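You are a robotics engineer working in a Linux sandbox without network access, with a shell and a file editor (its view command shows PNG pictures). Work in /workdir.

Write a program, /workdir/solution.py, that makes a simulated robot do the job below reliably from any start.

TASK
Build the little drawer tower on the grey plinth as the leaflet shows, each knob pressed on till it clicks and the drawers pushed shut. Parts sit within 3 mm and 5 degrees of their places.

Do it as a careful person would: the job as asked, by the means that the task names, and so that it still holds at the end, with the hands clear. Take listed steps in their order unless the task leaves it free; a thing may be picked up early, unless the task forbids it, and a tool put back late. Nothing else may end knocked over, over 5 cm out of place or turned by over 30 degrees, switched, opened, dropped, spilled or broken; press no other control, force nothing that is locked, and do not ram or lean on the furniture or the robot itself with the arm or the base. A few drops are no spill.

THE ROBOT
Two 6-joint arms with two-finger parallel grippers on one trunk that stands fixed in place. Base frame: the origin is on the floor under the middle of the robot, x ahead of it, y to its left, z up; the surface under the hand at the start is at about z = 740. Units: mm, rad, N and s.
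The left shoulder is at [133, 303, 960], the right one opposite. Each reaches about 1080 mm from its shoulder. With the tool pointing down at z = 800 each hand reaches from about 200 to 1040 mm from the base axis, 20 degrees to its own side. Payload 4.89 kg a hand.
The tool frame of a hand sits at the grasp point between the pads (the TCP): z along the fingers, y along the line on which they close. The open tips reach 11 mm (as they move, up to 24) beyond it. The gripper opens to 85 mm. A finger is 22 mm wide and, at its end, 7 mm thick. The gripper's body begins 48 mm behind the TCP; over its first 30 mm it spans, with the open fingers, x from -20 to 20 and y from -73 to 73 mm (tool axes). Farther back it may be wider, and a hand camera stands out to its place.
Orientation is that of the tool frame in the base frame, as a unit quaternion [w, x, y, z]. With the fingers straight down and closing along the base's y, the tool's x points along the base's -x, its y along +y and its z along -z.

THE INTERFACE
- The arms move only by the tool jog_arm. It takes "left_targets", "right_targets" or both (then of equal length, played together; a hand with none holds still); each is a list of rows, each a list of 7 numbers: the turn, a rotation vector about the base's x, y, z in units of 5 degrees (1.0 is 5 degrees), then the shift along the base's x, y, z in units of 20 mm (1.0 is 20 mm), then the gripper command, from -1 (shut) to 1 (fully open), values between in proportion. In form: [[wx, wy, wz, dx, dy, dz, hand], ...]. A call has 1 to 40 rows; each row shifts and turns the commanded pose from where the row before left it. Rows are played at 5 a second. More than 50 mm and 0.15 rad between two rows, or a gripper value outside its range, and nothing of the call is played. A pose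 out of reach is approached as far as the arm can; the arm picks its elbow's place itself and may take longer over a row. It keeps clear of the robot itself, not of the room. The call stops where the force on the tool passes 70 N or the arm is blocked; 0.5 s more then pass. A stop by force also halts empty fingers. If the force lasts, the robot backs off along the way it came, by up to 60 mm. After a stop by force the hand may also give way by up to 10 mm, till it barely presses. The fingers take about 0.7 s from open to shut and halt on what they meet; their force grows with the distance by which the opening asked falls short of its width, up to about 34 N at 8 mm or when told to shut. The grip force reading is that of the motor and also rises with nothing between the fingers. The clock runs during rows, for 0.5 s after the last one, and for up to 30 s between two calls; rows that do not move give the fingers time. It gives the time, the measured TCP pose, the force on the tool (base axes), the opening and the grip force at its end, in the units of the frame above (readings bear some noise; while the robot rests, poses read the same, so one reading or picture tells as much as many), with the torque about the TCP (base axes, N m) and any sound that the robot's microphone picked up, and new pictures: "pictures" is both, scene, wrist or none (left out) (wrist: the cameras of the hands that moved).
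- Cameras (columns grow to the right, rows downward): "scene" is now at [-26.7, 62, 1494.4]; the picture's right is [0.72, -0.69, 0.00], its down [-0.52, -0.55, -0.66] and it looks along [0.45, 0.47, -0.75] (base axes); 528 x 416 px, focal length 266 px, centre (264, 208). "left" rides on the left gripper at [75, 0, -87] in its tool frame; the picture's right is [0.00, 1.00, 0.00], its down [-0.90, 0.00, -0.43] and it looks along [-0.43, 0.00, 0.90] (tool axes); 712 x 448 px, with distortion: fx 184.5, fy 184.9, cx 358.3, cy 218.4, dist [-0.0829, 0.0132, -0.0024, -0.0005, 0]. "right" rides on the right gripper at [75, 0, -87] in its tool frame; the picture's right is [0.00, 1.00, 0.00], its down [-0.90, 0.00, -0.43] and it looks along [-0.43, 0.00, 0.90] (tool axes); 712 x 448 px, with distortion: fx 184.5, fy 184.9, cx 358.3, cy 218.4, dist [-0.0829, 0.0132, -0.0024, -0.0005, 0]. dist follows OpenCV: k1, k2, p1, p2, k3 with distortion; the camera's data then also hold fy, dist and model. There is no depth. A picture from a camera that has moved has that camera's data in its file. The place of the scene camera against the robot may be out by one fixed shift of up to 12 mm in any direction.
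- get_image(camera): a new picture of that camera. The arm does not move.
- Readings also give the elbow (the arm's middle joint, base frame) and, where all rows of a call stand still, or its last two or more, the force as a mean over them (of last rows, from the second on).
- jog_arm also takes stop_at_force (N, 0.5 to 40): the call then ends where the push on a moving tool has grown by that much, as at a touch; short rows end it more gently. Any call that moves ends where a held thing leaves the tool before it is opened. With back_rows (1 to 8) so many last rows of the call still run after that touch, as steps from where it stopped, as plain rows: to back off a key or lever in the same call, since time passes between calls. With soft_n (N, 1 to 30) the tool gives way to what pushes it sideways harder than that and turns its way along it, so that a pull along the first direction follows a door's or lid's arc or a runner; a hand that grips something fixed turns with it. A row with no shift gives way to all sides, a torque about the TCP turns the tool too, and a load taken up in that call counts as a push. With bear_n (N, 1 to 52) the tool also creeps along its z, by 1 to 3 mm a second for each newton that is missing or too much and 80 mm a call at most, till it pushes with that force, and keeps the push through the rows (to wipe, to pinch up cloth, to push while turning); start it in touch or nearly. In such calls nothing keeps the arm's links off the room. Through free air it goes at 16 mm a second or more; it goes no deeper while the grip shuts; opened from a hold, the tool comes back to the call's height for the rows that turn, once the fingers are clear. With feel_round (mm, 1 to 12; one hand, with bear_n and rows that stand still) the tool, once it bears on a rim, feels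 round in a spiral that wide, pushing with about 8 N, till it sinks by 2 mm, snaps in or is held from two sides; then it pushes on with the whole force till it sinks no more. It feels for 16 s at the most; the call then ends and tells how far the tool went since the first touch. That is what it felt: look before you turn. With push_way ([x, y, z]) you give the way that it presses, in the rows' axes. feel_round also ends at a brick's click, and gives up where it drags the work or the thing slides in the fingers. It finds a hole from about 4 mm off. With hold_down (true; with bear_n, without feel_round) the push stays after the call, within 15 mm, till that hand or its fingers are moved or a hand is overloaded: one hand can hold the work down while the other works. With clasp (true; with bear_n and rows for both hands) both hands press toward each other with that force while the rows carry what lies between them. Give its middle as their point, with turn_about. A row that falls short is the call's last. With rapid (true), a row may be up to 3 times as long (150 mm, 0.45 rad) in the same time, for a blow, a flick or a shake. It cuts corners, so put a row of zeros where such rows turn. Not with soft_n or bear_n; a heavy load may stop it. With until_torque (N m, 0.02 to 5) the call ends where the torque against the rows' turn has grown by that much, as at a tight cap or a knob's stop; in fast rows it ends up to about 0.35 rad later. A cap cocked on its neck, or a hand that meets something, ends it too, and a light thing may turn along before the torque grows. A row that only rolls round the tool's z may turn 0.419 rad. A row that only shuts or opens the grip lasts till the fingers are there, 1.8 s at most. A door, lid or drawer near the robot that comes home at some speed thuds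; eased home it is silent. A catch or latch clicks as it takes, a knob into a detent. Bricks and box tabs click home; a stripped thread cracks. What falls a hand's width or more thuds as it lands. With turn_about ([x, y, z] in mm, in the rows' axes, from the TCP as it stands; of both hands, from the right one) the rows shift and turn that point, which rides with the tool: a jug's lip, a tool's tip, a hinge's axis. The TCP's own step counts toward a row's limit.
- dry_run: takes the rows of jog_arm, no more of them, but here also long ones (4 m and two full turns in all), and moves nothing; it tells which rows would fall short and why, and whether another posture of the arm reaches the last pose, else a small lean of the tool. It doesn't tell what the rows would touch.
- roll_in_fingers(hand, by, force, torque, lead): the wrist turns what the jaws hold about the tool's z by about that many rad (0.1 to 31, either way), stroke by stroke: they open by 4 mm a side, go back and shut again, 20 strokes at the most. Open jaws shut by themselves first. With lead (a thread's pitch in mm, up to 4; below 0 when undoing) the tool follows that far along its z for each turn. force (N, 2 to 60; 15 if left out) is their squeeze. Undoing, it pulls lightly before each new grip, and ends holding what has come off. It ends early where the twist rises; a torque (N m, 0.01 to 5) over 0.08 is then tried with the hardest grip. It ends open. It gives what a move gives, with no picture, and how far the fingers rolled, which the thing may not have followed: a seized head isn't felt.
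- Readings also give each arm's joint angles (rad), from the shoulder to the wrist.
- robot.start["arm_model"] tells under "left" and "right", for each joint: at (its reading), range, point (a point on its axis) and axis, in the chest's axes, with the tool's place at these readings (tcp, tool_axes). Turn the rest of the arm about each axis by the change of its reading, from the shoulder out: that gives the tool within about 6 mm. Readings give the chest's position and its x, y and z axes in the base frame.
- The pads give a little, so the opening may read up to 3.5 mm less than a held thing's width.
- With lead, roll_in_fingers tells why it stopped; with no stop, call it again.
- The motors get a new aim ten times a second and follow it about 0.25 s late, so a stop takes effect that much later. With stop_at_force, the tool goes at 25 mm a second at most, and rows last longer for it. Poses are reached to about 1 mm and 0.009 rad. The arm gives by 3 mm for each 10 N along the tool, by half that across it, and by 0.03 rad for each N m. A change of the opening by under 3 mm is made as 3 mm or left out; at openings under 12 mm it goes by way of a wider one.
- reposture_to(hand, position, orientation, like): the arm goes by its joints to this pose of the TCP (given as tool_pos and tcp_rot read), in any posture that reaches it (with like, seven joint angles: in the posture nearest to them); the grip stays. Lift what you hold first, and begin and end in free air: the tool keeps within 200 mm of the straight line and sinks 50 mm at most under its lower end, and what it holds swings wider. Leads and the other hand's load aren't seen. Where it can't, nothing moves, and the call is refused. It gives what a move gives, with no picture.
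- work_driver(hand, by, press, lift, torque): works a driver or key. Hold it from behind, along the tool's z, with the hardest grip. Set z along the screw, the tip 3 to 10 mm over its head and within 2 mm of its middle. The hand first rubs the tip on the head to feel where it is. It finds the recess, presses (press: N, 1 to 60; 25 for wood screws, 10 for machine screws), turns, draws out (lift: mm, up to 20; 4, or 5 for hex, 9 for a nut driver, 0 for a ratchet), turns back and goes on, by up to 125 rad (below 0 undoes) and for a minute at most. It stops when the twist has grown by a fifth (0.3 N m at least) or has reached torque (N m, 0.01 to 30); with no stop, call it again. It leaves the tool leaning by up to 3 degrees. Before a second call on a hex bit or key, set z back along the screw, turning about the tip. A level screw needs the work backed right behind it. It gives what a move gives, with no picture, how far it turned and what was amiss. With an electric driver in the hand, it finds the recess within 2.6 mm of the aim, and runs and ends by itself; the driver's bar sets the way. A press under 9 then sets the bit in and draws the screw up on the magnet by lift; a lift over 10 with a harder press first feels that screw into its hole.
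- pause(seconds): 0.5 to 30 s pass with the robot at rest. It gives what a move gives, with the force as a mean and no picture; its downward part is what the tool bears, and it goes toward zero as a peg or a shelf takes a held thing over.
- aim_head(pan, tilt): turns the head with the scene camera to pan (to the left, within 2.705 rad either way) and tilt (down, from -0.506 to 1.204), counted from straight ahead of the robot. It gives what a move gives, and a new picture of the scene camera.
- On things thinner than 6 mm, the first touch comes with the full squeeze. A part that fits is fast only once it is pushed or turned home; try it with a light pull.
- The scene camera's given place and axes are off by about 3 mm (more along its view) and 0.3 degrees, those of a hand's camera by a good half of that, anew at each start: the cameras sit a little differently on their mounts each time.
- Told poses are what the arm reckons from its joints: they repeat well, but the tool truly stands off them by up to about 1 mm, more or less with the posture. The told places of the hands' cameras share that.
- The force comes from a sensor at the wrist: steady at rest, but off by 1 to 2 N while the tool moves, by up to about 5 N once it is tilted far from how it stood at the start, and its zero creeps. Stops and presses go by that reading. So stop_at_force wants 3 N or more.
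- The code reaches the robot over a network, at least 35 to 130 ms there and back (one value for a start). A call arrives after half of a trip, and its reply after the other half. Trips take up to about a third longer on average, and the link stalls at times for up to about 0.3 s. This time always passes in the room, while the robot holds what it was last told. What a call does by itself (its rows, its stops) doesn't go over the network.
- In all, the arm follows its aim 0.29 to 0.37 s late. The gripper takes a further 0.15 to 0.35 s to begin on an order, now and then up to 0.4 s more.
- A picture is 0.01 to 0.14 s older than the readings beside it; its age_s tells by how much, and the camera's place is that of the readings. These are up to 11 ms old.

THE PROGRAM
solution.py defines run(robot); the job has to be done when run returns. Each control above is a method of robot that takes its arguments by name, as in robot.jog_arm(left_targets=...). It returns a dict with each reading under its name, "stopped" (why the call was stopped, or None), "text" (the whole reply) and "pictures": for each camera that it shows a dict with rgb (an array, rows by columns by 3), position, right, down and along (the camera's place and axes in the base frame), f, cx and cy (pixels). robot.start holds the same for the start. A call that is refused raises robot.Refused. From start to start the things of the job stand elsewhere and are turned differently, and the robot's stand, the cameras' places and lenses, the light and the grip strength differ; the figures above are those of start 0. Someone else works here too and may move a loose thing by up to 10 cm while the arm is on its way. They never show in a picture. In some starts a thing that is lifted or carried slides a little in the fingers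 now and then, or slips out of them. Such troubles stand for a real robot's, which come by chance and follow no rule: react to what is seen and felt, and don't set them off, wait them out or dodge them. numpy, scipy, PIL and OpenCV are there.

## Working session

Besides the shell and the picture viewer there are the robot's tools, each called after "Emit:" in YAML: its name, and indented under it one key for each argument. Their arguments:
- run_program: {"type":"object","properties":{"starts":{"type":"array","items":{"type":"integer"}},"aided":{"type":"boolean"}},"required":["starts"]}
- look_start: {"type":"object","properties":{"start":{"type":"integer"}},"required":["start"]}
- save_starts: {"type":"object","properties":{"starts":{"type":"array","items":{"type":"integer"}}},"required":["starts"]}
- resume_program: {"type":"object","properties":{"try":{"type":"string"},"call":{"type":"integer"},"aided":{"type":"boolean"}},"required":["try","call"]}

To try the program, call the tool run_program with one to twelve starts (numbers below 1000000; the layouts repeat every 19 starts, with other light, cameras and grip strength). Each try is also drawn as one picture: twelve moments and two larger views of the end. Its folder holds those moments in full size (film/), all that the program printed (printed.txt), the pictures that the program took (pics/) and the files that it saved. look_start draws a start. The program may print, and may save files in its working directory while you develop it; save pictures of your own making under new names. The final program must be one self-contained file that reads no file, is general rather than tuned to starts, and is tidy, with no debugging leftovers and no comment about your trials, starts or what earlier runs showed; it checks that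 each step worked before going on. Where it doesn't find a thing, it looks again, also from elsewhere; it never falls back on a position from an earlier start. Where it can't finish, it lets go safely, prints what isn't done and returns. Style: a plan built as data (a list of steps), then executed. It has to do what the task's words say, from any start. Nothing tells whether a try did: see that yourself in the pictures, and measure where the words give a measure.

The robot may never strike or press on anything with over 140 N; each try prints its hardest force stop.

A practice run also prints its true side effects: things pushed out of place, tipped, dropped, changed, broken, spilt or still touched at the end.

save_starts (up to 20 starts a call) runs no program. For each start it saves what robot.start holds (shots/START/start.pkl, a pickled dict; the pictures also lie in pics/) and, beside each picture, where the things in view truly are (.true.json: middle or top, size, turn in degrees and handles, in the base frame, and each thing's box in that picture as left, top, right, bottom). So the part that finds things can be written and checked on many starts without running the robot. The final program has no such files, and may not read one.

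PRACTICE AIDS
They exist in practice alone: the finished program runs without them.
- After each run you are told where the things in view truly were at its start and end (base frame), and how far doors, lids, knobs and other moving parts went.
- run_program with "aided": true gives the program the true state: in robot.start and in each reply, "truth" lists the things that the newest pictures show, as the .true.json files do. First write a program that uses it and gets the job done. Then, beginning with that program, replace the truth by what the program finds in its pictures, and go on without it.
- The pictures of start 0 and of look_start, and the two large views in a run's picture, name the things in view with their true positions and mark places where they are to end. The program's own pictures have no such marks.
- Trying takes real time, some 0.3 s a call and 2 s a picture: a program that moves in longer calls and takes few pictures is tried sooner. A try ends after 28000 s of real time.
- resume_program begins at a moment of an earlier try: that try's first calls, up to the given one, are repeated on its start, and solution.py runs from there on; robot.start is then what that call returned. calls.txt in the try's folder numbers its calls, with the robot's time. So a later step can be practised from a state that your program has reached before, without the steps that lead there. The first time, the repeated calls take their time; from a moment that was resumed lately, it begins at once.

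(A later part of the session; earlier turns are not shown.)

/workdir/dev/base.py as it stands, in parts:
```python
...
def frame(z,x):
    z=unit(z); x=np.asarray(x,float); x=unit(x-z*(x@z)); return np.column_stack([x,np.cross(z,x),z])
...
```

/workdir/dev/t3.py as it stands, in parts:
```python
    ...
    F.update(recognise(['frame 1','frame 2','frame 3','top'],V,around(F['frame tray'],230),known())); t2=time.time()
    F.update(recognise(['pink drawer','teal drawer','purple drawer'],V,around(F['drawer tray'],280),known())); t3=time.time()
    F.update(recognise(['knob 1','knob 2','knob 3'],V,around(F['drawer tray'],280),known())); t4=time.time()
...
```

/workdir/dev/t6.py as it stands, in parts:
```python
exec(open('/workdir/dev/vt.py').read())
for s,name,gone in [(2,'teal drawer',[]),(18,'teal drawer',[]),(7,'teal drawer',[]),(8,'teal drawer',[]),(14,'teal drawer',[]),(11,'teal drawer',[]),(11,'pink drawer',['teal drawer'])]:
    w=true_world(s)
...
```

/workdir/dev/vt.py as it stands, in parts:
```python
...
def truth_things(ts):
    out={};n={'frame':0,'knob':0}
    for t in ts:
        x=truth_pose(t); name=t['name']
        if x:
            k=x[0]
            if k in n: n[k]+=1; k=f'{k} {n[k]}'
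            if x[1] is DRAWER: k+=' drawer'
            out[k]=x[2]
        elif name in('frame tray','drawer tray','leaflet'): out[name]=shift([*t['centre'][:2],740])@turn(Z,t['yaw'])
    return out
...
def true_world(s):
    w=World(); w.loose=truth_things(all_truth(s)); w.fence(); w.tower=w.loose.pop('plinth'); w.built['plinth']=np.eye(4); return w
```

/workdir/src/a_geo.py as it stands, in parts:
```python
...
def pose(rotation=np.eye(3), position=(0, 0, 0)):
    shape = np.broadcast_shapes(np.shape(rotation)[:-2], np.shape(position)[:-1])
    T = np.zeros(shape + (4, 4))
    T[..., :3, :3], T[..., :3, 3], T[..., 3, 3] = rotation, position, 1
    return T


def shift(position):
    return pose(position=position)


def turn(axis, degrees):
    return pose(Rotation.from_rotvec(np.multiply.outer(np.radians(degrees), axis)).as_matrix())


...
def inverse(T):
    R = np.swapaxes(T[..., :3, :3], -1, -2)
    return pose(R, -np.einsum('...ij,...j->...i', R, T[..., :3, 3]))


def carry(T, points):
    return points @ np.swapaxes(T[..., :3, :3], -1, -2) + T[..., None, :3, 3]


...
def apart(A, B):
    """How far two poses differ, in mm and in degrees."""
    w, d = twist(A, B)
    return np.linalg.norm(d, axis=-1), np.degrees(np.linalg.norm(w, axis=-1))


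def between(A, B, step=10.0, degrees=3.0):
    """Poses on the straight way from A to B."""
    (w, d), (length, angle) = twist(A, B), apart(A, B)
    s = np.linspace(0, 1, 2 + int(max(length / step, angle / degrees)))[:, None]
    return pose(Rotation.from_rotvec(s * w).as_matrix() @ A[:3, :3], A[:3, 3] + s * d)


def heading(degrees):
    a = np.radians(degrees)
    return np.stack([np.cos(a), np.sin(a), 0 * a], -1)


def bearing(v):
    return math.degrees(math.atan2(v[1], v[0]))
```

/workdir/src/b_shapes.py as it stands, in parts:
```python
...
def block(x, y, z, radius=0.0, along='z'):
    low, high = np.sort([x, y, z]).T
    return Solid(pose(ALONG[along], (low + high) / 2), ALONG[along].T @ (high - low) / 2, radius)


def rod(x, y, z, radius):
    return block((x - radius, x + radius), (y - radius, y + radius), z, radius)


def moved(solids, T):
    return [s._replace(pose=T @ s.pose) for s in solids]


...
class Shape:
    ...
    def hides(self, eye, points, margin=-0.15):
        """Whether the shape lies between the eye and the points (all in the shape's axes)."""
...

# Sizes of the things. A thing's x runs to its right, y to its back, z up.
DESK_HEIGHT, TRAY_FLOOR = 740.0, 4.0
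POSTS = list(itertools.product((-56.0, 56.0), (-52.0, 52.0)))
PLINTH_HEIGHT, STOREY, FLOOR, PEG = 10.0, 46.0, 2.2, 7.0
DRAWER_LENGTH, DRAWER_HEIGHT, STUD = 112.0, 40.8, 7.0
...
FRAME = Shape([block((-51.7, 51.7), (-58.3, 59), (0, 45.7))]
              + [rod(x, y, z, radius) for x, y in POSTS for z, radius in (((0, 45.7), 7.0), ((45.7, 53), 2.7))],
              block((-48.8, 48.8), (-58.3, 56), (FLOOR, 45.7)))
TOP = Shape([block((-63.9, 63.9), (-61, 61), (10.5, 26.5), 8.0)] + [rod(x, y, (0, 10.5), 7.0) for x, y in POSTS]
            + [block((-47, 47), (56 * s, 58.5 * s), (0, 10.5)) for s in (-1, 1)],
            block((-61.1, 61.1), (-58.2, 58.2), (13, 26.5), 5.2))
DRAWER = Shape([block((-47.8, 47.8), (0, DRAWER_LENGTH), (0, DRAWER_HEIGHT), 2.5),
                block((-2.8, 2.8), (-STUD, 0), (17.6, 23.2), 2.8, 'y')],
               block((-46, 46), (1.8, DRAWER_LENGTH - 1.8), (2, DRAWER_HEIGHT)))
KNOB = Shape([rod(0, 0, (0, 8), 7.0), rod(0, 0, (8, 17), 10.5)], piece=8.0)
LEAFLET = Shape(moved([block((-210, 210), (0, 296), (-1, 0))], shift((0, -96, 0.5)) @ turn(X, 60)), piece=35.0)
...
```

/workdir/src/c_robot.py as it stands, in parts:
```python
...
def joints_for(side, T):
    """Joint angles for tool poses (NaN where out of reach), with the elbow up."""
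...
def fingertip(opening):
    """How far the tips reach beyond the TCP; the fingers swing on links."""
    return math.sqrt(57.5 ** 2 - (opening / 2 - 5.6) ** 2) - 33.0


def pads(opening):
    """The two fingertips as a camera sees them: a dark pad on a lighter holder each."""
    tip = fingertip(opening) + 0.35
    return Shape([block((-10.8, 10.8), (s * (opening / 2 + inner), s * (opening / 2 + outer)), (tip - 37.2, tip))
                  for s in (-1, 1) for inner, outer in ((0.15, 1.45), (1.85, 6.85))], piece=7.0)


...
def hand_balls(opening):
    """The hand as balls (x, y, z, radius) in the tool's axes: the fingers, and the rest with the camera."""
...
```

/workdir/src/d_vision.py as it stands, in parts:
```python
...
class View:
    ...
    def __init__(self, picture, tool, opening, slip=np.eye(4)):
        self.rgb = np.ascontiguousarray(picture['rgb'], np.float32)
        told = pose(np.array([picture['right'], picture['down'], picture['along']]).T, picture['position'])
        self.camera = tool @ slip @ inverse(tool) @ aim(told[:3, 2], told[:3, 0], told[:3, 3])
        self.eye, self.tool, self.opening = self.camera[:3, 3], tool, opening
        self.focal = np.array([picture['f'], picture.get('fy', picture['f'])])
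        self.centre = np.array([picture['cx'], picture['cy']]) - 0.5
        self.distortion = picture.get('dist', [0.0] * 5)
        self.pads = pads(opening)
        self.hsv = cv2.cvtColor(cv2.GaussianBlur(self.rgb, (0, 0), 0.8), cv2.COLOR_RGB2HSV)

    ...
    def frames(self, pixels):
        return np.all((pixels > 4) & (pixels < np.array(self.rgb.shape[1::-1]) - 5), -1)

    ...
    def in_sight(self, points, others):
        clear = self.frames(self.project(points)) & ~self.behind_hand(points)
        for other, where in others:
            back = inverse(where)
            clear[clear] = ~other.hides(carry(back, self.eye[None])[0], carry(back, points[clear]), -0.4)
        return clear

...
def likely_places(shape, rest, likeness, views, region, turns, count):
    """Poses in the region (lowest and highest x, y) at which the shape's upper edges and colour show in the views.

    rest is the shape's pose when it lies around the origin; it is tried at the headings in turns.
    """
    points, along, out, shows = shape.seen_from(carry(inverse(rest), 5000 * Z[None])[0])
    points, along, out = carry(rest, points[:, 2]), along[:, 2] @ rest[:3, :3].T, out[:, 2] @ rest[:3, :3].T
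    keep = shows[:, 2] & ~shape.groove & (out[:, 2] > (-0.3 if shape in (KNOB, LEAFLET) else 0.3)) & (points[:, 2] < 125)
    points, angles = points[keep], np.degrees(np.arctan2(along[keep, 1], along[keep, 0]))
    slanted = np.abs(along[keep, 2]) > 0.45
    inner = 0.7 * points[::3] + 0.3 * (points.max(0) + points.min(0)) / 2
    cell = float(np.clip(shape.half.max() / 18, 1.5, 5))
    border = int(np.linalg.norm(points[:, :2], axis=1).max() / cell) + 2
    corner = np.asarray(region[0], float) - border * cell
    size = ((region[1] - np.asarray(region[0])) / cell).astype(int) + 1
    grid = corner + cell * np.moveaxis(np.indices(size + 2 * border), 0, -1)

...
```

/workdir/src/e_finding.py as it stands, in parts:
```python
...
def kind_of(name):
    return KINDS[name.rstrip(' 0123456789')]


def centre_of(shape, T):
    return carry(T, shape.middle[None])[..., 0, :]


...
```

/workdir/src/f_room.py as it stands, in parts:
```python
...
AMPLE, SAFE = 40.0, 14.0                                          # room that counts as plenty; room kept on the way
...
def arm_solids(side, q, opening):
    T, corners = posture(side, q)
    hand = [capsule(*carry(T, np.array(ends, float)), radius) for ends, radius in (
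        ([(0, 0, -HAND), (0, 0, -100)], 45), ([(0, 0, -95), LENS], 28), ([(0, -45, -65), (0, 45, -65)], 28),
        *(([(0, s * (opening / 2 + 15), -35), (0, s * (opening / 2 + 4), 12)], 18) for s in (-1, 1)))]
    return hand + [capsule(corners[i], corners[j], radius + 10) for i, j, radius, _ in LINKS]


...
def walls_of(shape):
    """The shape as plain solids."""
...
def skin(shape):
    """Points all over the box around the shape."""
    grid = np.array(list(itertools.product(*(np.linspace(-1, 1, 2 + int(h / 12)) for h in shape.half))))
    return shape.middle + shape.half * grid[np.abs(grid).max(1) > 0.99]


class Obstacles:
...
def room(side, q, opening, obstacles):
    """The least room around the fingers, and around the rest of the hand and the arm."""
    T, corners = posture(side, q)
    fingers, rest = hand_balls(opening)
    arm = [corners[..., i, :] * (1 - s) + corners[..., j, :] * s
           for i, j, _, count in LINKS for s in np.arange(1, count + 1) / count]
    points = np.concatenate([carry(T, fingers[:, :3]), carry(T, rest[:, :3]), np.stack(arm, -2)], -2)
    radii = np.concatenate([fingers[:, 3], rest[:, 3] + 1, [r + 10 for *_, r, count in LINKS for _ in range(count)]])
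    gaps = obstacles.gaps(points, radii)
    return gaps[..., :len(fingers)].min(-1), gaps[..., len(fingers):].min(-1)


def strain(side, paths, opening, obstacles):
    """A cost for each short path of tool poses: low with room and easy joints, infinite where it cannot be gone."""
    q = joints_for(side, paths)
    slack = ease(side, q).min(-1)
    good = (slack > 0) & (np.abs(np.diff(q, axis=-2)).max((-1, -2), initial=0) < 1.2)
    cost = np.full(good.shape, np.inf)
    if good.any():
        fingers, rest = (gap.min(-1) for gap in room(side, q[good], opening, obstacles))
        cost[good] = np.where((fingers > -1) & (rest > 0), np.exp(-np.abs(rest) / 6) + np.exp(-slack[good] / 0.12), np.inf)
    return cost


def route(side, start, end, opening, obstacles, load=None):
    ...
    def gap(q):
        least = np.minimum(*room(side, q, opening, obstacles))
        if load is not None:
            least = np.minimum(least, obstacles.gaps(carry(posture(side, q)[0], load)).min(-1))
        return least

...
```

```bash
cd /workdir; export OMP_NUM_THREADS=1 OPENBLAS_NUM_THREADS=1; df -h . | tail -1
python - <<'E'
s=open('src/f_room.py').read()
s=s.replace('''    """The least room around the fingers, and around the rest of the hand and the arm."""''','''    """The room around each ball of the fingers, and around each of the rest of the hand and the arm."""''')
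s=s.replace("    return gaps[..., :len(fingers)].min(-1), gaps[..., len(fingers):].min(-1)","    return gaps[..., :len(fingers)], gaps[..., len(fingers):]")
a=s.index("        fingers, rest = (gap.min(-1) for gap"); b=s.index("    return cost\n")
s=s[:a]+'''        fingers, rest = (gaps.min(1) for gaps in room(side, q[good], opening, obstacles))
        tight = 0.5 * np.sum(np.exp(-np.abs(rest) / 7) - math.exp(-AMPLE / 7), 1) + 2 * np.exp(-slack[good] / 0.1)
        cost[good] = np.where((fingers.min(1) > -1) & (rest.min(1) > 0), tight, np.inf)
'''+s[b:]
s=s.replace("least = np.minimum(*room(side, q, opening, obstacles))","least = np.hstack(room(side, q, opening, obstacles)).min(1)")
open('src/f_room.py','w').write(s)

s=open('src/b_shapes.py').read()
s=s.replace('''

# Sizes of the things.''','''

class Stack:
    """Shapes with their poses, seen as one."""

    def __init__(self, parts):
        self.parts = parts
        self.corners = np.vstack([carry(T, shape.corners) for shape, T in parts])
        self.middle, self.half = (self.corners.max(0) + self.corners.min(0)) / 2, np.ptp(self.corners, axis=0) / 2
        self.groove = np.concatenate([shape.groove for shape, _ in parts])

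    def seen_from(self, eye):
        pieces = []
        for shape, T in self.parts:
            points, along, out, shows = shape.seen_from(carry(inverse(T), eye[None])[0])
            points, along, out = carry(T, points), along @ T[:3, :3].T, out @ T[:3, :3].T
            for other, where in self.parts:
                if where is not T and shows.any():
                    ends = carry(inverse(where), np.vstack([eye, (points + 0.5 * out)[shows]]))
                    shows[shows] = ~other.hides(ends[0], ends[1:])
            pieces.append((points, along, out, shows))
        return tuple(map(np.concatenate, zip(*pieces)))


# Sizes of the things.''')
open('src/b_shapes.py','w').write(s)

s=open('src/d_vision.py').read()
s=s.replace("        self.pads = pads(opening)\n","        self.pads, self.load = pads(opening), []\n")
s=s.replace("        for other, where in others:\n            back","        for other, where in [*others, *self.load]:\n            back")
s=s.replace("    keep = shows[:, 2] & ~shape.groove & (out[:, 2] > (-0.3 if shape in (KNOB, LEAFLET) else 0.3)) & (points[:, 2] < 125)\n",
"    upper = out[:, 2] > (-0.3 if shape in (KNOB, LEAFLET) else 0.3)\n    keep = shows[:, 2] & ~shape.groove & upper & (points[:, 2] < points[:, 2].min() + 125)\n")
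open('src/d_vision.py','w').write(s)
E
cat > src/g_plan.py <<'E'


# ---------------------------------------------------------------- grips and strokes

Grips = namedtuple('Grips', 'poses costs opening width')       # tool poses in a part's axes
Way = namedtuple('Way', 'cost side grips grip origin goal')    # with the part's pose as it is taken and as it is left
Step = namedtuple('Step', 'action part level')

SIDES, OTHER = ('left', 'right'), {'left': 'right', 'right': 'left'}
BACK, LIFT = shift([-70 * Z, -35 * Z, 0 * Z]), shift(70 * Z)
PAD, PINCH, STRADDLE = 11.0, 24.0, 36.0               # half a finger's width; openings around a wall and a knob
SHUT, PROUD = -55.7, 57.0                             # y of a shut drawer's front; how far it stands out when let go
TILTS = (0, 15, -15, 30, -30, 40, -40, 50, -50, 58, -58)


def clear_grips(shape, poses, costs, opening, width):
    balls = np.vstack(hand_balls(opening))
    gaps = Obstacles(walls_of(shape)).gaps(carry(np.array(poses)[:, None] @ BACK, balls[:, :3]), balls[:, 3])
    clear = gaps.min((1, 2)) > -0.5
    return Grips(np.array(poses)[clear], np.array(costs)[clear], opening, width)


def reaching(rim, down, along, tilt, flip, depth, width=0.0):
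    """The tool with its fingertips this deep beyond a point on a rim, tilted along the rim."""
    cos, sin, _ = heading(tilt)
    return aim(along * sin + down * cos, flip * along, rim + (depth - PAD * abs(sin)) * down) @ shift(-fingertip(width) * Z)


def rim_grips(shape, offsets, depths, tilts=TILTS, walls=slice(4)):
    """Pinches on the walls of an open box."""
    poses, costs = [], []
    for wall in (w for w in walls_of(shape)[walls] if w.half[2] > 2):
        along = Y if wall.half[0] < 2 else X
        for offset, depth, tilt, flip in itertools.product(offsets, depths, tilts, (-1, 1)):
            poses.append(reaching(wall.pose[:3, 3] + offset * along + wall.half[2] * Z, -Z, along, tilt, flip, depth))
            costs.append(0.3 * (tilt / 45) ** 2 + 0.3 * (offset / 35) ** 2 + (depths[0] - depth) / 25)
    return clear_grips(shape, poses, costs, PINCH, 2 * walls_of(shape)[0].half[0])


def corner_grips():
    """Grips across a drawer's height at its front corners."""
    choices = list(itertools.product((-39, 39), TILTS[:7], (-1, 1)))
    poses = [reaching(np.array([x, 0, DRAWER_HEIGHT / 2]), Y, X, tilt, flip, 24, DRAWER_HEIGHT) for x, tilt, flip in choices]
    return clear_grips(DRAWER, poses, [0.4 * (tilt / 45) ** 2 for _, tilt, _ in choices], 58.0, DRAWER_HEIGHT)


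def pointings(choices, opening, width):
    """The tool at an angle to the z axis, the foremost corner of its fingertips at a place: (angle, place, cost)."""
    poses, costs = [], []
    for (angle, place, cost), flip in itertools.product(choices, (1, -1)):
        T = turn(Y, -angle) @ aim(-Z, -flip * X)
        poses.append(shift(place - carry(T, np.array([[-flip * PAD * (angle > 0), 0, fingertip(width)]]))[0]) @ T)
        costs.append(cost + 1.0 * (flip < 0 < width))
    return Grips(np.array(poses), np.array(costs), opening, width)


GRIPS = {                                             # those with which a part can be built in
    FRAME: rim_grips(FRAME, (0, -25, 25), (24,)),
    TOP: rim_grips(TOP, (0, -30, 30), (11.5,)),
    DRAWER: rim_grips(DRAWER, (-11,), (25, 18), (30, 38, 45), slice(2)),
    KNOB: pointings([(45, (0, 0, 2.5), 0), (30, (2.7, 0, 2.5), 0.3), (60, (-2.7, 0, 2.5), 0.3), (60, (2, 0, 2.5), 1)],
                    STRADDLE, 21.0),
}
SPARE_GRIPS = {DRAWER: [corner_grips(), rim_grips(DRAWER, (0, -20, 20), (24,))]}
PUSHES = pointings([(45, (0, 0, 0), 0), (30, (0, 0, 0), 0.1), (55, (0, 0, 0), 0.1)], STRADDLE, STRADDLE)
HOLDS = pointings([(angle, (x, 0, 13), (angle / 55) ** 2 + x / 50) for angle in (0, 20, 40, 55) for x in (0, 20)], 0, 0)
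STROKES = {                                           # a part's way to its seat, in the seat's axes
    FRAME: shift([30 * Z, 0 * Z]),
    TOP: shift([30 * Z, 0 * Z]),
    DRAWER: shift([(0, -DRAWER_LENGTH - 22, 1.3), (0, -90, 1.3), (0, -PROUD, 1.3)]),
    KNOB: shift([30 * Z, 0 * Z]),
}


def seat(shape, level):
    """Where a part belongs, in the tower's axes."""
    floor = PLINTH_HEIGHT + STOREY * level
    if shape is KNOB:
        return aim(-Y, -Z, (0, SHUT, floor + FLOOR + DRAWER_HEIGHT / 2))
    return shift((0, SHUT, floor + FLOOR) if shape is DRAWER else (0, 0, floor))


def alike(name, T):
    """All the poses that are the same as T for this thing."""
    return T @ turn(Z, np.arange(0, 360, kind_of(name).period or 22.5))


def fitting(side, frames, stroke, grips, obstacles, after=np.eye(4)):
    """The cost of each grip in each of the frames, along the stroke and back out."""
    tools = frames[:, None, None] @ stroke @ grips.poses[:, None]
    return strain(side, np.concatenate([after @ tools, tools[:, :, -1:] @ BACK[::-1]], 2), grips.opening, obstacles)


def some(grips, which):
    return grips._replace(poses=grips.poses[which], costs=grips.costs[which])


# ---------------------------------------------------------------- what is known of the desk

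TRAYS = ['frame tray', 'drawer tray']


class World:
    """The poses of the loose things, and the tower with the parts that are built into it."""

    def __init__(self):
        self.loose, self.built, self.tower, self.parked = {}, {}, np.eye(4), {}
        self.bounds = [block((-600, 2000), (-1500, 1800), (0, DESK_HEIGHT)), rod(-60, 0, (700, 1650), 130)]

    def copy(self):
        other = World()
        other.__dict__.update(self.__dict__, loose=dict(self.loose), built=dict(self.built))
        return other

    def things(self, without=()):
        poses = {**self.loose, **{name: self.tower @ T for name, T in self.built.items()}}
        return [(kind_of(name).shape, T) for name, T in poses.items() if name not in without]

    def solids(self, without=()):
        solids = [s for shape, T in self.things(without) for s in moved(walls_of(shape), T)]
        if 'leaflet' in self.loose:
            board = LEAFLET.solids[0]
            solids += moved([board._replace(half=board.half + 6), block((-215, 215), (50, 105), (0, 265))],
                            self.loose['leaflet'])
        return solids + self.bounds

    def obstacles(self, side, without=(), other=None):
        """What one arm must keep clear of; other: the other arm as solids, if it is not parked."""
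        return Obstacles(self.solids(without) + (other or arm_solids(OTHER[side], self.parked[OTHER[side]], FULL_OPENING)))

    def footprint(self, names):
        return np.vstack([carry(self.loose[name], kind_of(name).shape.corners) for name in names])

    def fence(self):
        """Bounds the room a little beyond the outermost things on the sides away from the robot; picks parking places."""
        trays, spread = self.footprint(TRAYS), self.footprint(TRAYS + ['leaflet'])
        for quarter in range(4):
            T = turn(Z, bearing(self.loose['frame tray'][:3, 0]) + 90 * quarter)
            edge, bases = (spread @ T[:3, 0]).max(), max(MOUNT * MIRROR[side] @ T[:3, 0] for side in SIDES)
            wall = max((trays @ T[:3, 0]).max() + 190, edge + 20, bases + 340)
            if edge > bases:
                self.bounds = self.bounds + moved([block((edge + 15, 3000), (-3000, 3000), (0, DESK_HEIGHT + 115)),
                                                   block((wall, 3000), (-3000, 3000), (0, 3000))], T)
        for side in SIDES:
            out = heading(np.arange(70, -30, -10)) * MIRROR[side]
            T = aim(-Z + 0 * out, -out, MOUNT * MIRROR[side] + 400 * out + 180 * Z)
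            costs = strain(side, T[:, None], FULL_OPENING, Obstacles(self.solids())) + 0.02 * np.arange(len(T))
            self.parked[side] = joints_for(side, T[costs.argmin()])

    def floor_under(self, points):
        """The height of the desk or tray under each point."""
        heights = np.full(points.shape[:-1], DESK_HEIGHT)
        for name in set(TRAYS) & set(self.loose):
            local = carry(inverse(self.loose[name]), points)
            heights[np.all(np.abs(local[..., :2]) < kind_of(name).shape.half[:2], -1)] += TRAY_FLOOR
        return heights

    def free_for(self, name, poses, gap):
        """At which of the poses a part stands on the desk between the known things, this far from them."""
        points = carry(poses, skin(kind_of(name).shape))
        within = Delaunay(self.footprint(TRAYS + ['leaflet'])[:, :2]).find_simplex(points[..., :2]) >= 0
        points[..., 2] = np.maximum(points[..., 2], points[..., 2].min(-1, keepdims=True) + gap + 1)
        return within.all(-1) & (Obstacles(self.solids([name])).gaps(points).min(-1) > gap)

    def build(self, name, level):
        self.loose.pop(name, None)
        self.built[name] = seat(kind_of(name).shape, level)

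    def picks(self, name, side, grips):
        """For each grip, the cost of taking up a loose part with it, and the pose of the part to go by."""
        origins = alike(name, self.loose[name])
        costs = fitting(side, origins, np.eye(4)[None], grips, self.obstacles(side, [name]), LIFT)
        return costs.min(0) + grips.costs, origins[costs.argmin(0)]

    def placings(self, name, side, grips, goals, stroke):
        """The grips with which a part can go along the stroke to one of the goals, with their costs and goals."""
        gaps = Obstacles(self.solids([name, *self.built])).gaps(carry(goals[:, None] @ stroke, skin(kind_of(name).shape)))
        costs = np.full((len(goals), len(grips.poses)), np.inf)
        clear = gaps.min((1, 2)) > -2
        if clear.any() and costs.size:
            costs[clear] = fitting(side, goals[clear], stroke, grips, self.obstacles(side, [name]))
        good = np.isfinite(costs.min(0))
        return some(grips._replace(costs=grips.costs + costs.min(0)), good), goals[costs.argmin(0)[good]]

    def ways(self, name, goals, stroke, choice=None):
        """Ways to bring a loose part along the stroke to one of the goals, best first; choice: (side, grips) pairs."""
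        ways = []
        for side, grips in choice or [(side, GRIPS[kind_of(name).shape]) for side in SIDES]:
            grips, ends = self.placings(name, side, grips, goals, stroke)
            if len(ends):
                costs, origins = self.picks(name, side, grips)
                ways += [Way(cost, side, grips, *rest) for cost, *rest in zip(costs, grips.poses, origins, ends)]
        return sorted((way for way in ways if way.cost < np.inf), key=lambda way: way.cost)

    def homing(self, step, site):
        """The goals and the stroke of a step. The first frame, once seated, slides the plinth to the site."""
        shape = kind_of(step.part).shape
        if shape is FRAME and step.level == 0:
            ends = alike('plinth', self.tower)
            slide = between(ends[apart(ends, site)[1].argmin()], site, 20, 12)
            goal, clear = slide[0] @ seat(FRAME, 0), self.free_for('plinth', slide[1:], 2.0).all()
            return goal[None], np.vstack([STROKES[FRAME], inverse(goal) @ slide[:len(slide) * clear] @ seat(FRAME, 0)])
        goals = alike(step.part, self.tower @ seat(shape, step.level))
        return goals[goals[:, 2, 0] < -0.3] if shape is KNOB else goals, STROKES[shape]

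    def nudge(self, side, frame, distance, grips, without=(), other=None):
        """The best way for an empty hand to come along the frame's z: its cost, and the tool's last pose in the frame."""
        rolls = turn(Z, np.arange(0, 360, 22.5))
        costs = grips.costs + fitting(side, frame @ rolls, shift([distance * Z, 0 * Z]), grips,
                                      self.obstacles(side, without, other))
        roll, grip = np.unravel_index(costs.argmin(), costs.shape)
        return costs[roll, grip], rolls[roll] @ grips.poses[grip]

    def push(self, side, step):
        return self.nudge(side, self.tower @ seat(KNOB, step.level), PROUD + 15, PUSHES,
                          [step.part, *(n for n in self.built if kind_of(n).shape is KNOB)])

    def hold(self, side, tool):
        """How the other hand best holds the tower down while this one presses a knob on, ending at this pose."""
        q = joints_for(side, shift(np.outer([0, -60], self.tower[:3, 1])) @ tool)
        presser = [s for each in q if np.isfinite(each).all() for s in arm_solids(side, each, STRADDLE)]
        return self.nudge(OTHER[side], self.tower @ seat(TOP, 3), 30, HOLDS, other=presser)

    def with_hold(self, ways):
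        """The best of the ways to press a knob on, counting the hold that goes with each."""
        best = [way for side in SIDES for way in [w for w in ways if w.side == side][:2]]
        best = [way._replace(cost=way.cost + self.hold(way.side, way.goal @ way.grip)[0]) for way in best]
        return sorted((way for way in best if way.cost < np.inf), key=lambda way: way.cost)

    def stopover(self, name, goals, stroke):
        """A way to set a part down elsewhere, so that it can be taken from there along the stroke; or None."""
        sort, now = kind_of(name), centre_of(kind_of(name).shape, self.loose[name])
        spots = now * (1, 1, 0) + np.array(list(itertools.product(*[np.arange(-480, 481, 40)] * 2, [0])))
        spots[:, 2] = self.floor_under(spots)
        spots = spots[Obstacles(self.solids([name])).gaps(spots + 25 * Z) > 15]
        poses = (shift(spots)[:, None] @ turn(Z, np.arange(0, 360, 20.0)) @ sort.rests[0]).reshape(-1, 4, 4)
        lane = block((-110, 110), (-330, 0), (0, 200))
        crowded = self.copy()
        crowded.bounds = self.bounds + moved([lane], self.tower)
        poses = poses[crowded.free_for(name, poses, 12.0)]
        costs = np.full(len(poses), np.inf)
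        for side in SIDES:
            grips, _ = self.placings(name, side, GRIPS[sort.shape], goals, stroke)
            grips = some(grips, np.argsort(grips.costs)[:6])
            if len(grips.poses) and len(poses):
                onward = fitting(side, poses, np.eye(4)[None], grips, self.obstacles(side, [name]), LIFT) + grips.costs
                costs = np.minimum(costs, onward.min(1))
        costs += np.linalg.norm(poses[:, :3, 3] - now, axis=1) / 400
        choice = [(side, grips) for grips in [GRIPS[sort.shape]] + SPARE_GRIPS.get(sort.shape, []) for side in SIDES]
        choice = [(side, some(grips, np.isfinite(self.picks(name, side, grips)[0]))) for side, grips in choice]
        ways = []
        for k in np.argsort(costs)[:min(np.isfinite(costs).sum(), 200)]:
            stroke = inverse(poses[k]) @ shift([40 * Z, 0 * Z]) @ poses[k]
            found = self.ways(name, alike(name, poses[k]), stroke, choice)
            ways += [way._replace(cost=way.cost + costs[k]) for way in found[:1]]
            if len(ways) == 10:
                break
        return min(ways, key=lambda way: way.cost, default=None)


# ---------------------------------------------------------------- the plan

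FRAMES, KNOBS = ([f'{name} {n}' for n in (1, 2, 3)] for name in ('frame', 'knob'))
DRAWERS = ['pink drawer', 'teal drawer', 'purple drawer']     # from the bottom up, as the leaflet shows them


def make_plan(world):
    """The job as a list of steps in the leaflet's order. Of like parts, one that is in no other's way goes last."""
    def in_turn(names):
        def cost(order):
            rest, total = world.copy(), 0
            for name in order:
                total += min(5, *(rest.picks(name, side, GRIPS[kind_of(name).shape])[0].min() for side in SIDES))
                del rest.loose[name]
            return total
        return min(itertools.permutations(names), key=cost)

    plan = [Step('stack', name, level) for level, name in enumerate([*in_turn(FRAMES), 'top'])]
    plan += [Step(action, name, DRAWERS.index(name)) for name in in_turn(DRAWERS) for action in ('slide in', 'push shut')]
    return plan + [Step('press on', name, level) for level, name in enumerate(KNOBS)]


def choose_site(world, plan):
    """The pose for the tower at which all steps go best, as near as may be to where the plinth lies."""
    stages, stage = [], world.copy()
    for step in plan:
        grips, choice, base = GRIPS[kind_of(step.part).shape], [], np.inf
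        for side in SIDES if step.part in stage.loose else ():
            costs = stage.picks(step.part, side, grips)[0]
            choice.append((side, some(grips, np.argsort(costs)[:min(np.isfinite(costs).sum(), 24)])))
            base = min(base, costs.min())
        stages.append((step, stage.copy(), choice, base))
        stage.build(step.part, step.level)

    def cost_of(site, step, stage, choice, base):
        stage, grips = stage.copy(), GRIPS[kind_of(step.part).shape]
        stage.tower = stage.tower if step is plan[0] else site
        if step.action == 'push shut':
            return min(stage.push(side, step)[0] for side in SIDES)
        goals, stroke = stage.homing(step, site)
        if step is plan[0] and len(stroke) == len(STROKES[FRAME]):
            return np.inf
        if base == np.inf:
            return min(stage.placings(step.part, side, grips, goals, stroke)[0].costs.min(initial=np.inf) for side in SIDES)
        ways = stage.ways(step.part, goals, stroke, choice)
        ways = stage.with_hold(ways) if step is plan[-1] else ways
        return ways[0].cost - base if ways else np.inf

    offsets = np.array(list(itertools.product(*[np.arange(-240, 241, 40)] * 2, [0])))
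    sites = (shift(offsets)[:, None] @ world.tower @ turn(Z, np.arange(0, 360, 12.0))).reshape(-1, 4, 4)
    mm, degrees = apart(sites, world.tower)
    degrees = np.minimum(degrees, 180 - degrees)
    moving = mm / 100 + degrees / 60 + 0.3 * (mm + degrees > 1) + 1.5 * ((mm > 45) | (degrees > 27))
    free = world.free_for('plinth', sites, 5.0) | (moving < 0.01)
    best, least = world.tower, np.inf
    for site, total in sorted(zip(sites[free], moving[free]), key=lambda pair: pair[1]):
        costs = []
        for entry in stages:
            if total + sum(costs) >= least or sum(costs) == np.inf:
                stages.insert(0, stages.pop(int(np.argmax(costs or [0]))))
                break
            costs.append(cost_of(site, *entry))
        if len(costs) == len(stages) and total + sum(costs) < least:
            best, least = site, total + sum(costs)
    DBG.update(sites=free.sum(), least=least, parts=[(e[0].part, round(float(cost_of(best, *e)), 1)) for e in stages])  #DBG
    return best
FAILS, DBG = {}, {}  #DBG
E
cat > dev/t5.py <<'E'
exec(open('/workdir/dev/vt.py').read())
for s in eval(sys.argv[1]):
    t0=time.time(); w=true_world(s); plan=make_plan(w); FAILS.clear()
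    site=choose_site(w,plan)
    d,a=apart(site,w.tower); t1=time.time(); o=[]
    for st in plan:
        if st.action!='push shut':
            g=w.homing(st,site); ways=w.ways(st.part,*g)
            if not ways:
                y=w.stopover(st.part,*g)
                o.append(f'{st.part[:2]} STOP '+(f'{y.cost:.1f} {y.side} o{y.grips.opening} {y.goal[:2,3].round()}' if y else 'NONE'))
                if y: w.loose[st.part]=y.goal; ways=w.ways(st.part,*g)
            if st.action=='press on': ways=w.with_hold(ways)
            o.append(f'{st.part[:2]}{ways[0].side[0].upper()}{ways[0].cost:.1f}' if ways else 'XXX')
        w.tower=site; w.build(st.part,st.level)
    print(s,f'{t1-t0:.0f}+{time.time()-t1:.0f}s',f"cost {DBG['least']:.1f} move {d:.0f}/{min(a,180-a):.0f} front",round(bearing(-site[:3,1])),' '.join(o),flush=True)
E
python -c "
exec(open('/workdir/dev/vt.py').read())
for g in (GRIPS[KNOB],):
  for T,c in zip(g.poses,g.costs): print('tcp',T[:3,3].round(1),'z',T[:3,2],'cam',carry(T,LENS[None])[0].round(),round(c,2))
print([len(g.poses) for g in SPARE_GRIPS[DRAWER]])
"
timeout 550 python dev/t5.py "range(0,19,2)" > /tmp/o0 2>&1 & timeout 550 python dev/t5.py "range(1,19,2)" > /tmp/o1 2>&1; wait; cat /tmp/o0 /tmp/o1 | sort -n
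```

```text
/dev/vda        252G  2.1G   80G   3% /
tcp [-25.    0.   11.9] z [ 0.71  0.   -0.71] cam [-140.    0.   20.] 0.0
tcp [-25.    0.   11.9] z [ 0.71  0.   -0.71] cam [-33.   0. 126.] 1.0
tcp [-19.   0.  18.] z [ 0.5   0.   -0.87] cam [-127.    0.   56.] 0.3
tcp [-19.   0.  18.] z [ 0.5   0.   -0.87] cam [  2.   0. 131.] 1.3
tcp [-29.2   0.    5.1] z [ 0.87  0.   -0.5 ] cam [-142.    0.  -16.] 0.3
tcp [-29.2   0.    5.1] z [ 0.87  0.   -0.5 ] cam [-67.   0. 114.] 1.3
tcp [-24.5   0.    5.1] z [ 0.87  0.   -0.5 ] cam [-137.    0.  -16.] 1.0
tcp [-24.5   0.    5.1] z [ 0.87  0.   -0.5 ] cam [-62.   0. 114.] 2.0
[28, 200]
0 21+2s cost inf move 0/0 front -58 frL0.0 frL0.0 frL0.0 toL0.0 teL0.6 piL0.7 puL0.8 kn STOP NONE XXX kn STOP NONE XXX kn STOP NONE XXX
1 25+3s cost inf move 0/0 front 49 frL0.0 frL0.0 frL0.1 toL0.0 teL0.7 piL0.5 puL0.6 kn STOP NONE XXX kn STOP NONE XXX kn STOP NONE XXX
2 19+12s cost inf move 0/0 front 135 frL0.0 frL0.1 frL0.1 toL0.4 te STOP 1.0 right o58.0 [ 736. -176.] teL0.8 pi STOP 1.0 right o58.0 [584. -19.] piL0.7 puL0.7 kn STOP NONE XXX kn STOP NONE XXX kn STOP NONE XXX
3 19+10s cost inf move 0/0 front -113 frL0.2 fr STOP 0.4 left o24.0 [954. 368.] frL0.2 frL0.5 toL0.6 te STOP 1.8 right o58.0 [716. 130.] teR1.1 piR0.8 puR0.7 kn STOP NONE XXX kn STOP NONE XXX kn STOP NONE XXX
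4 14+2s cost inf move 0/0 front -29 frL0.0 frL0.0 frL0.0 toL0.0 teL1.1 piL0.6 puL0.6 kn STOP NONE XXX kn STOP NONE XXX kn STOP NONE XXX
5 15+10s cost inf move 0/0 front 34 frL0.1 frL0.1 frL0.0 toL0.0 te STOP 1.0 left o58.0 [645. 328.] teL0.5 pi STOP 1.3 left o58.0 [480. 366.] piL0.9 pu STOP 1.1 left o24.0 [384. 392.] puL0.8 kn STOP NONE XXX kn STOP NONE XXX kn STOP NONE XXX
6 14+10s cost inf move 0/0 front -174 frL0.0 frL0.1 frL0.2 toL0.8 te STOP 1.8 right o58.0 [ 814. -111.] teR1.3 pi STOP NONE XXX puR0.8 kn STOP NONE XXX kn STOP NONE XXX kn STOP NONE XXX
7 13+8s cost inf move 0/0 front 39 frL0.0 frL0.1 frL0.1 toL0.4 te STOP NONE XXX pi STOP NONE XXX pu STOP NONE XXX kn STOP NONE XXX kn STOP NONE XXX kn STOP NONE XXX
8 13+13s cost inf move 0/0 front 20 frL0.0 frL0.3 fr STOP NONE XXX toL0.7 te STOP NONE XXX pi STOP NONE XXX pu STOP NONE XXX kn STOP NONE XXX kn STOP NONE XXX kn STOP NONE XXX
9 15+7s cost inf move 0/0 front 48 frL0.0 frL0.0 frL0.0 toL0.0 te STOP NONE XXX pi STOP NONE XXX puL2.2 kn STOP NONE XXX kn STOP NONE XXX kn STOP NONE XXX
10 13+2s cost inf move 0/0 front 144 frL0.0 frL0.0 frL0.3 toL0.3 teR0.9 piR0.8 puR1.0 kn STOP NONE XXX kn STOP NONE XXX kn STOP NONE XXX
11 30+10s cost inf move 0/0 front 50 frL0.0 frL0.1 frL0.3 toL1.7 pi STOP NONE XXX pu STOP NONE XXX te STOP NONE XXX kn STOP NONE XXX kn STOP NONE XXX kn STOP NONE XXX
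12 23+5s cost inf move 0/0 front -118 frL0.1 fr STOP 0.4 left o24.0 [949. 427.] frL0.2 frL0.4 toL0.5 teR0.5 piR0.6 puR0.7 kn STOP NONE XXX kn STOP NONE XXX kn STOP NONE XXX
13 17+15s cost inf move 0/0 front -28 frL0.0 frL0.3 fr STOP 0.8 left o24.0 [919. 280.] frL0.0 toL0.6 pi STOP NONE XXX pu STOP NONE XXX te STOP NONE XXX kn STOP NONE XXX kn STOP NONE XXX kn STOP NONE XXX
14 13+13s cost inf move 0/0 front 58 frL0.0 frL0.1 frL0.1 toL0.6 te STOP 1.5 left o58.0 [724. 209.] teL0.8 pi STOP 1.5 left o58.0 [734. 212.] piL0.8 pu STOP 1.3 left o58.0 [678.  42.] puL1.1 kn STOP NONE XXX kn STOP NONE XXX kn STOP NONE XXX
15 26+2s cost inf move 0/0 front 151 frL0.1 frL0.1 frL0.2 toL0.7 teR0.7 piR1.5 puR0.8 kn STOP NONE XXX kn STOP NONE XXX kn STOP NONE XXX
16 19+2s cost inf move 0/0 front 75 frL0.1 frL0.1 frL0.1 toL0.0 teL2.3 piL0.9 puL1.7 kn STOP NONE XXX kn STOP NONE XXX kn STOP NONE XXX
17 17+3s cost inf move 0/0 front -112 frL0.0 frL0.1 frL0.2 toL0.6 teR0.5 piR0.5 puR0.7 kn STOP NONE XXX kn STOP NONE XXX kn STOP NONE XXX
18 17+5s cost inf move 0/0 front 134 frL0.0 frL0.1 frL0.1 toL0.6 te STOP 1.0 right o58.0 [ 816. -181.] teR0.8 piR0.8 puR0.9 kn STOP NONE XXX kn STOP NONE XXX kn STOP NONE XXX
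```

```bash
cd /workdir; export OMP_NUM_THREADS=1 OPENBLAS_NUM_THREADS=1
python - <<'E'
s=open('src/g_plan.py').read()
s=s.replace("T = turn(Y, -angle) @ aim(-Z, -flip * X)","T = turn(Y, -angle) @ aim(-Z, flip * X)")
s=s.replace("(30, (2.7, 0, 2.5), 0.3), (60, (-2.7, 0, 2.5), 0.3), (60, (2, 0, 2.5), 1)]","(30, (-2.7, 0, 2.5), 0.3), (60, (2.7, 0, 2.5), 0.3), (60, (-2, 0, 2.5), 1)]")
s=s.replace("(angle, (x, 0, 13), (angle / 55) ** 2 + x / 50) for angle in (0, 20, 40, 55) for x in (0, 20)","(angle, (-x, 0, 13), (angle / 55) ** 2 + x / 50) for angle in (0, 20, 40, 55) for x in (0, 20)")
open('src/g_plan.py','w').write(s)
E
timeout 570 python dev/t5.py "range(0,19,2)" > /tmp/o0 2>&1 & timeout 570 python dev/t5.py "range(1,19,2)" > /tmp/o1 2>&1; wait; cat /tmp/o0 /tmp/o1 | sort -n
```

```text
0 43+1s cost 4.7 move 40/0 front -58 frL0.0 frL0.0 frL0.0 toL0.0 teL0.6 piL0.6 puL0.7 knR4.5 knR1.4 knR1.0
1 28+2s cost 3.9 move 40/24 front -107 frL0.0 frL0.0 frL0.1 toL0.0 teR0.5 piR0.5 puR0.6 knR0.5 knR0.6 knR0.7
2 13+8s cost 3.6 move 0/12 front 123 frL0.0 frL0.1 frL0.1 toL0.4 te STOP 0.9 right o58.0 [ 729. -156.] teR0.8 piR0.8 puL0.7 knL0.5 knL0.8 knL0.6
3 21+6s cost 4.5 move 40/24 front -137 frL0.2 frL0.2 frL0.4 toL0.9 te STOP 1.4 right o58.0 [714. 124.] teL0.7 piR0.5 puR0.7 knR0.6 knR0.5 knR0.6
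4 17+1s cost 4.4 move 0/12 front -41 frL0.0 frL0.0 frL0.0 toL0.0 teL1.2 piL0.5 puL0.7 knR3.9 knR2.1 knR1.3
5 67+1s cost 7.2 move 0/84 front -50 frL0.1 frL0.1 frL0.0 toL0.0 teL0.6 piL0.6 puL0.7 knR3.7 knR1.5 knR1.1
6 17+2s cost 4.6 move 40/24 front 162 frL0.0 frL0.1 frL0.2 toL0.8 teR0.7 piR1.1 puR0.9 knR0.7 knR0.7 knR0.6
7 14+7s cost 3.9 move 40/12 front -129 frL0.1 frL0.1 frL0.2 toL0.4 te STOP 1.5 left o58.0 [689. 185.] teL0.8 piR0.8 puR0.7 knR0.7 knR0.5 knR0.5
8 33+7s cost 6.4 move 0/72 front 128 frL0.2 frL0.1 frL0.2 toL0.7 te STOP 1.1 right o58.0 [ 647. -226.] teL0.7 piR1.1 puR0.9 knL0.6 knL0.9 knL0.6
9 33+1s cost 5.7 move 0/24 front 72 frL0.0 frL0.0 frL0.0 toL0.0 teL1.4 piL0.7 puL0.8 knL2.3 knL2.2 knL2.3
10 11+2s cost 3.2 move 0/0 front 144 frL0.0 frL0.0 frL0.3 toL0.3 teR0.9 piR0.8 puR1.0 knL0.5 knL0.5 knL0.6
11 43+8s cost 6.0 move 0/72 front 122 frL0.1 frL0.1 frL0.3 toL0.7 pi STOP 1.4 right o58.0 [ 735. -284.] piR0.7 puR1.1 teL0.5 knL0.6 knL0.6 knL0.5
12 17+2s cost 3.6 move 0/12 front -130 frL0.2 frL0.2 frL0.3 toL0.6 teR0.5 piR0.6 puR0.7 knR0.6 knR0.5 knR0.6
13 13+2s cost 3.8 move 0/24 front 128 frL0.1 frL0.1 frL0.2 toL0.6 piR0.8 puR0.9 teL0.5 knL0.6 knL0.7 knL0.7
14 12+5s cost 3.2 move 0/0 front -122 frL0.1 frL0.1 frL0.2 toL0.6 te STOP 1.5 left o58.0 [724. 209.] teL0.8 piR0.6 puR0.8 knR0.7 knR0.6 knR0.5
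15 25+2s cost 3.9 move 40/0 front 151 frL0.2 frL0.1 frL0.3 toL0.7 teR0.6 piR0.7 puR0.8 knL0.5 knL0.7 knR0.9
16 74+2s cost 6.7 move 0/60 front -45 frL0.0 frL0.0 frL0.0 toL0.0 teL1.0 piL0.6 puL0.7 knR5.2 knR2.2 knR1.3
17 14+2s cost 3.6 move 0/0 front -112 frL0.0 frL0.1 frL0.2 toL0.6 teR0.5 piR0.5 puR0.7 knR0.6 knR0.7 knR0.5
18 12+5s cost 3.1 move 0/0 front 134 frL0.0 frL0.1 frL0.1 toL0.6 te STOP 1.0 right o58.0 [ 816. -181.] teR0.8 piR0.8 puR0.9 knL0.5 knL0.6 knL0.6
```

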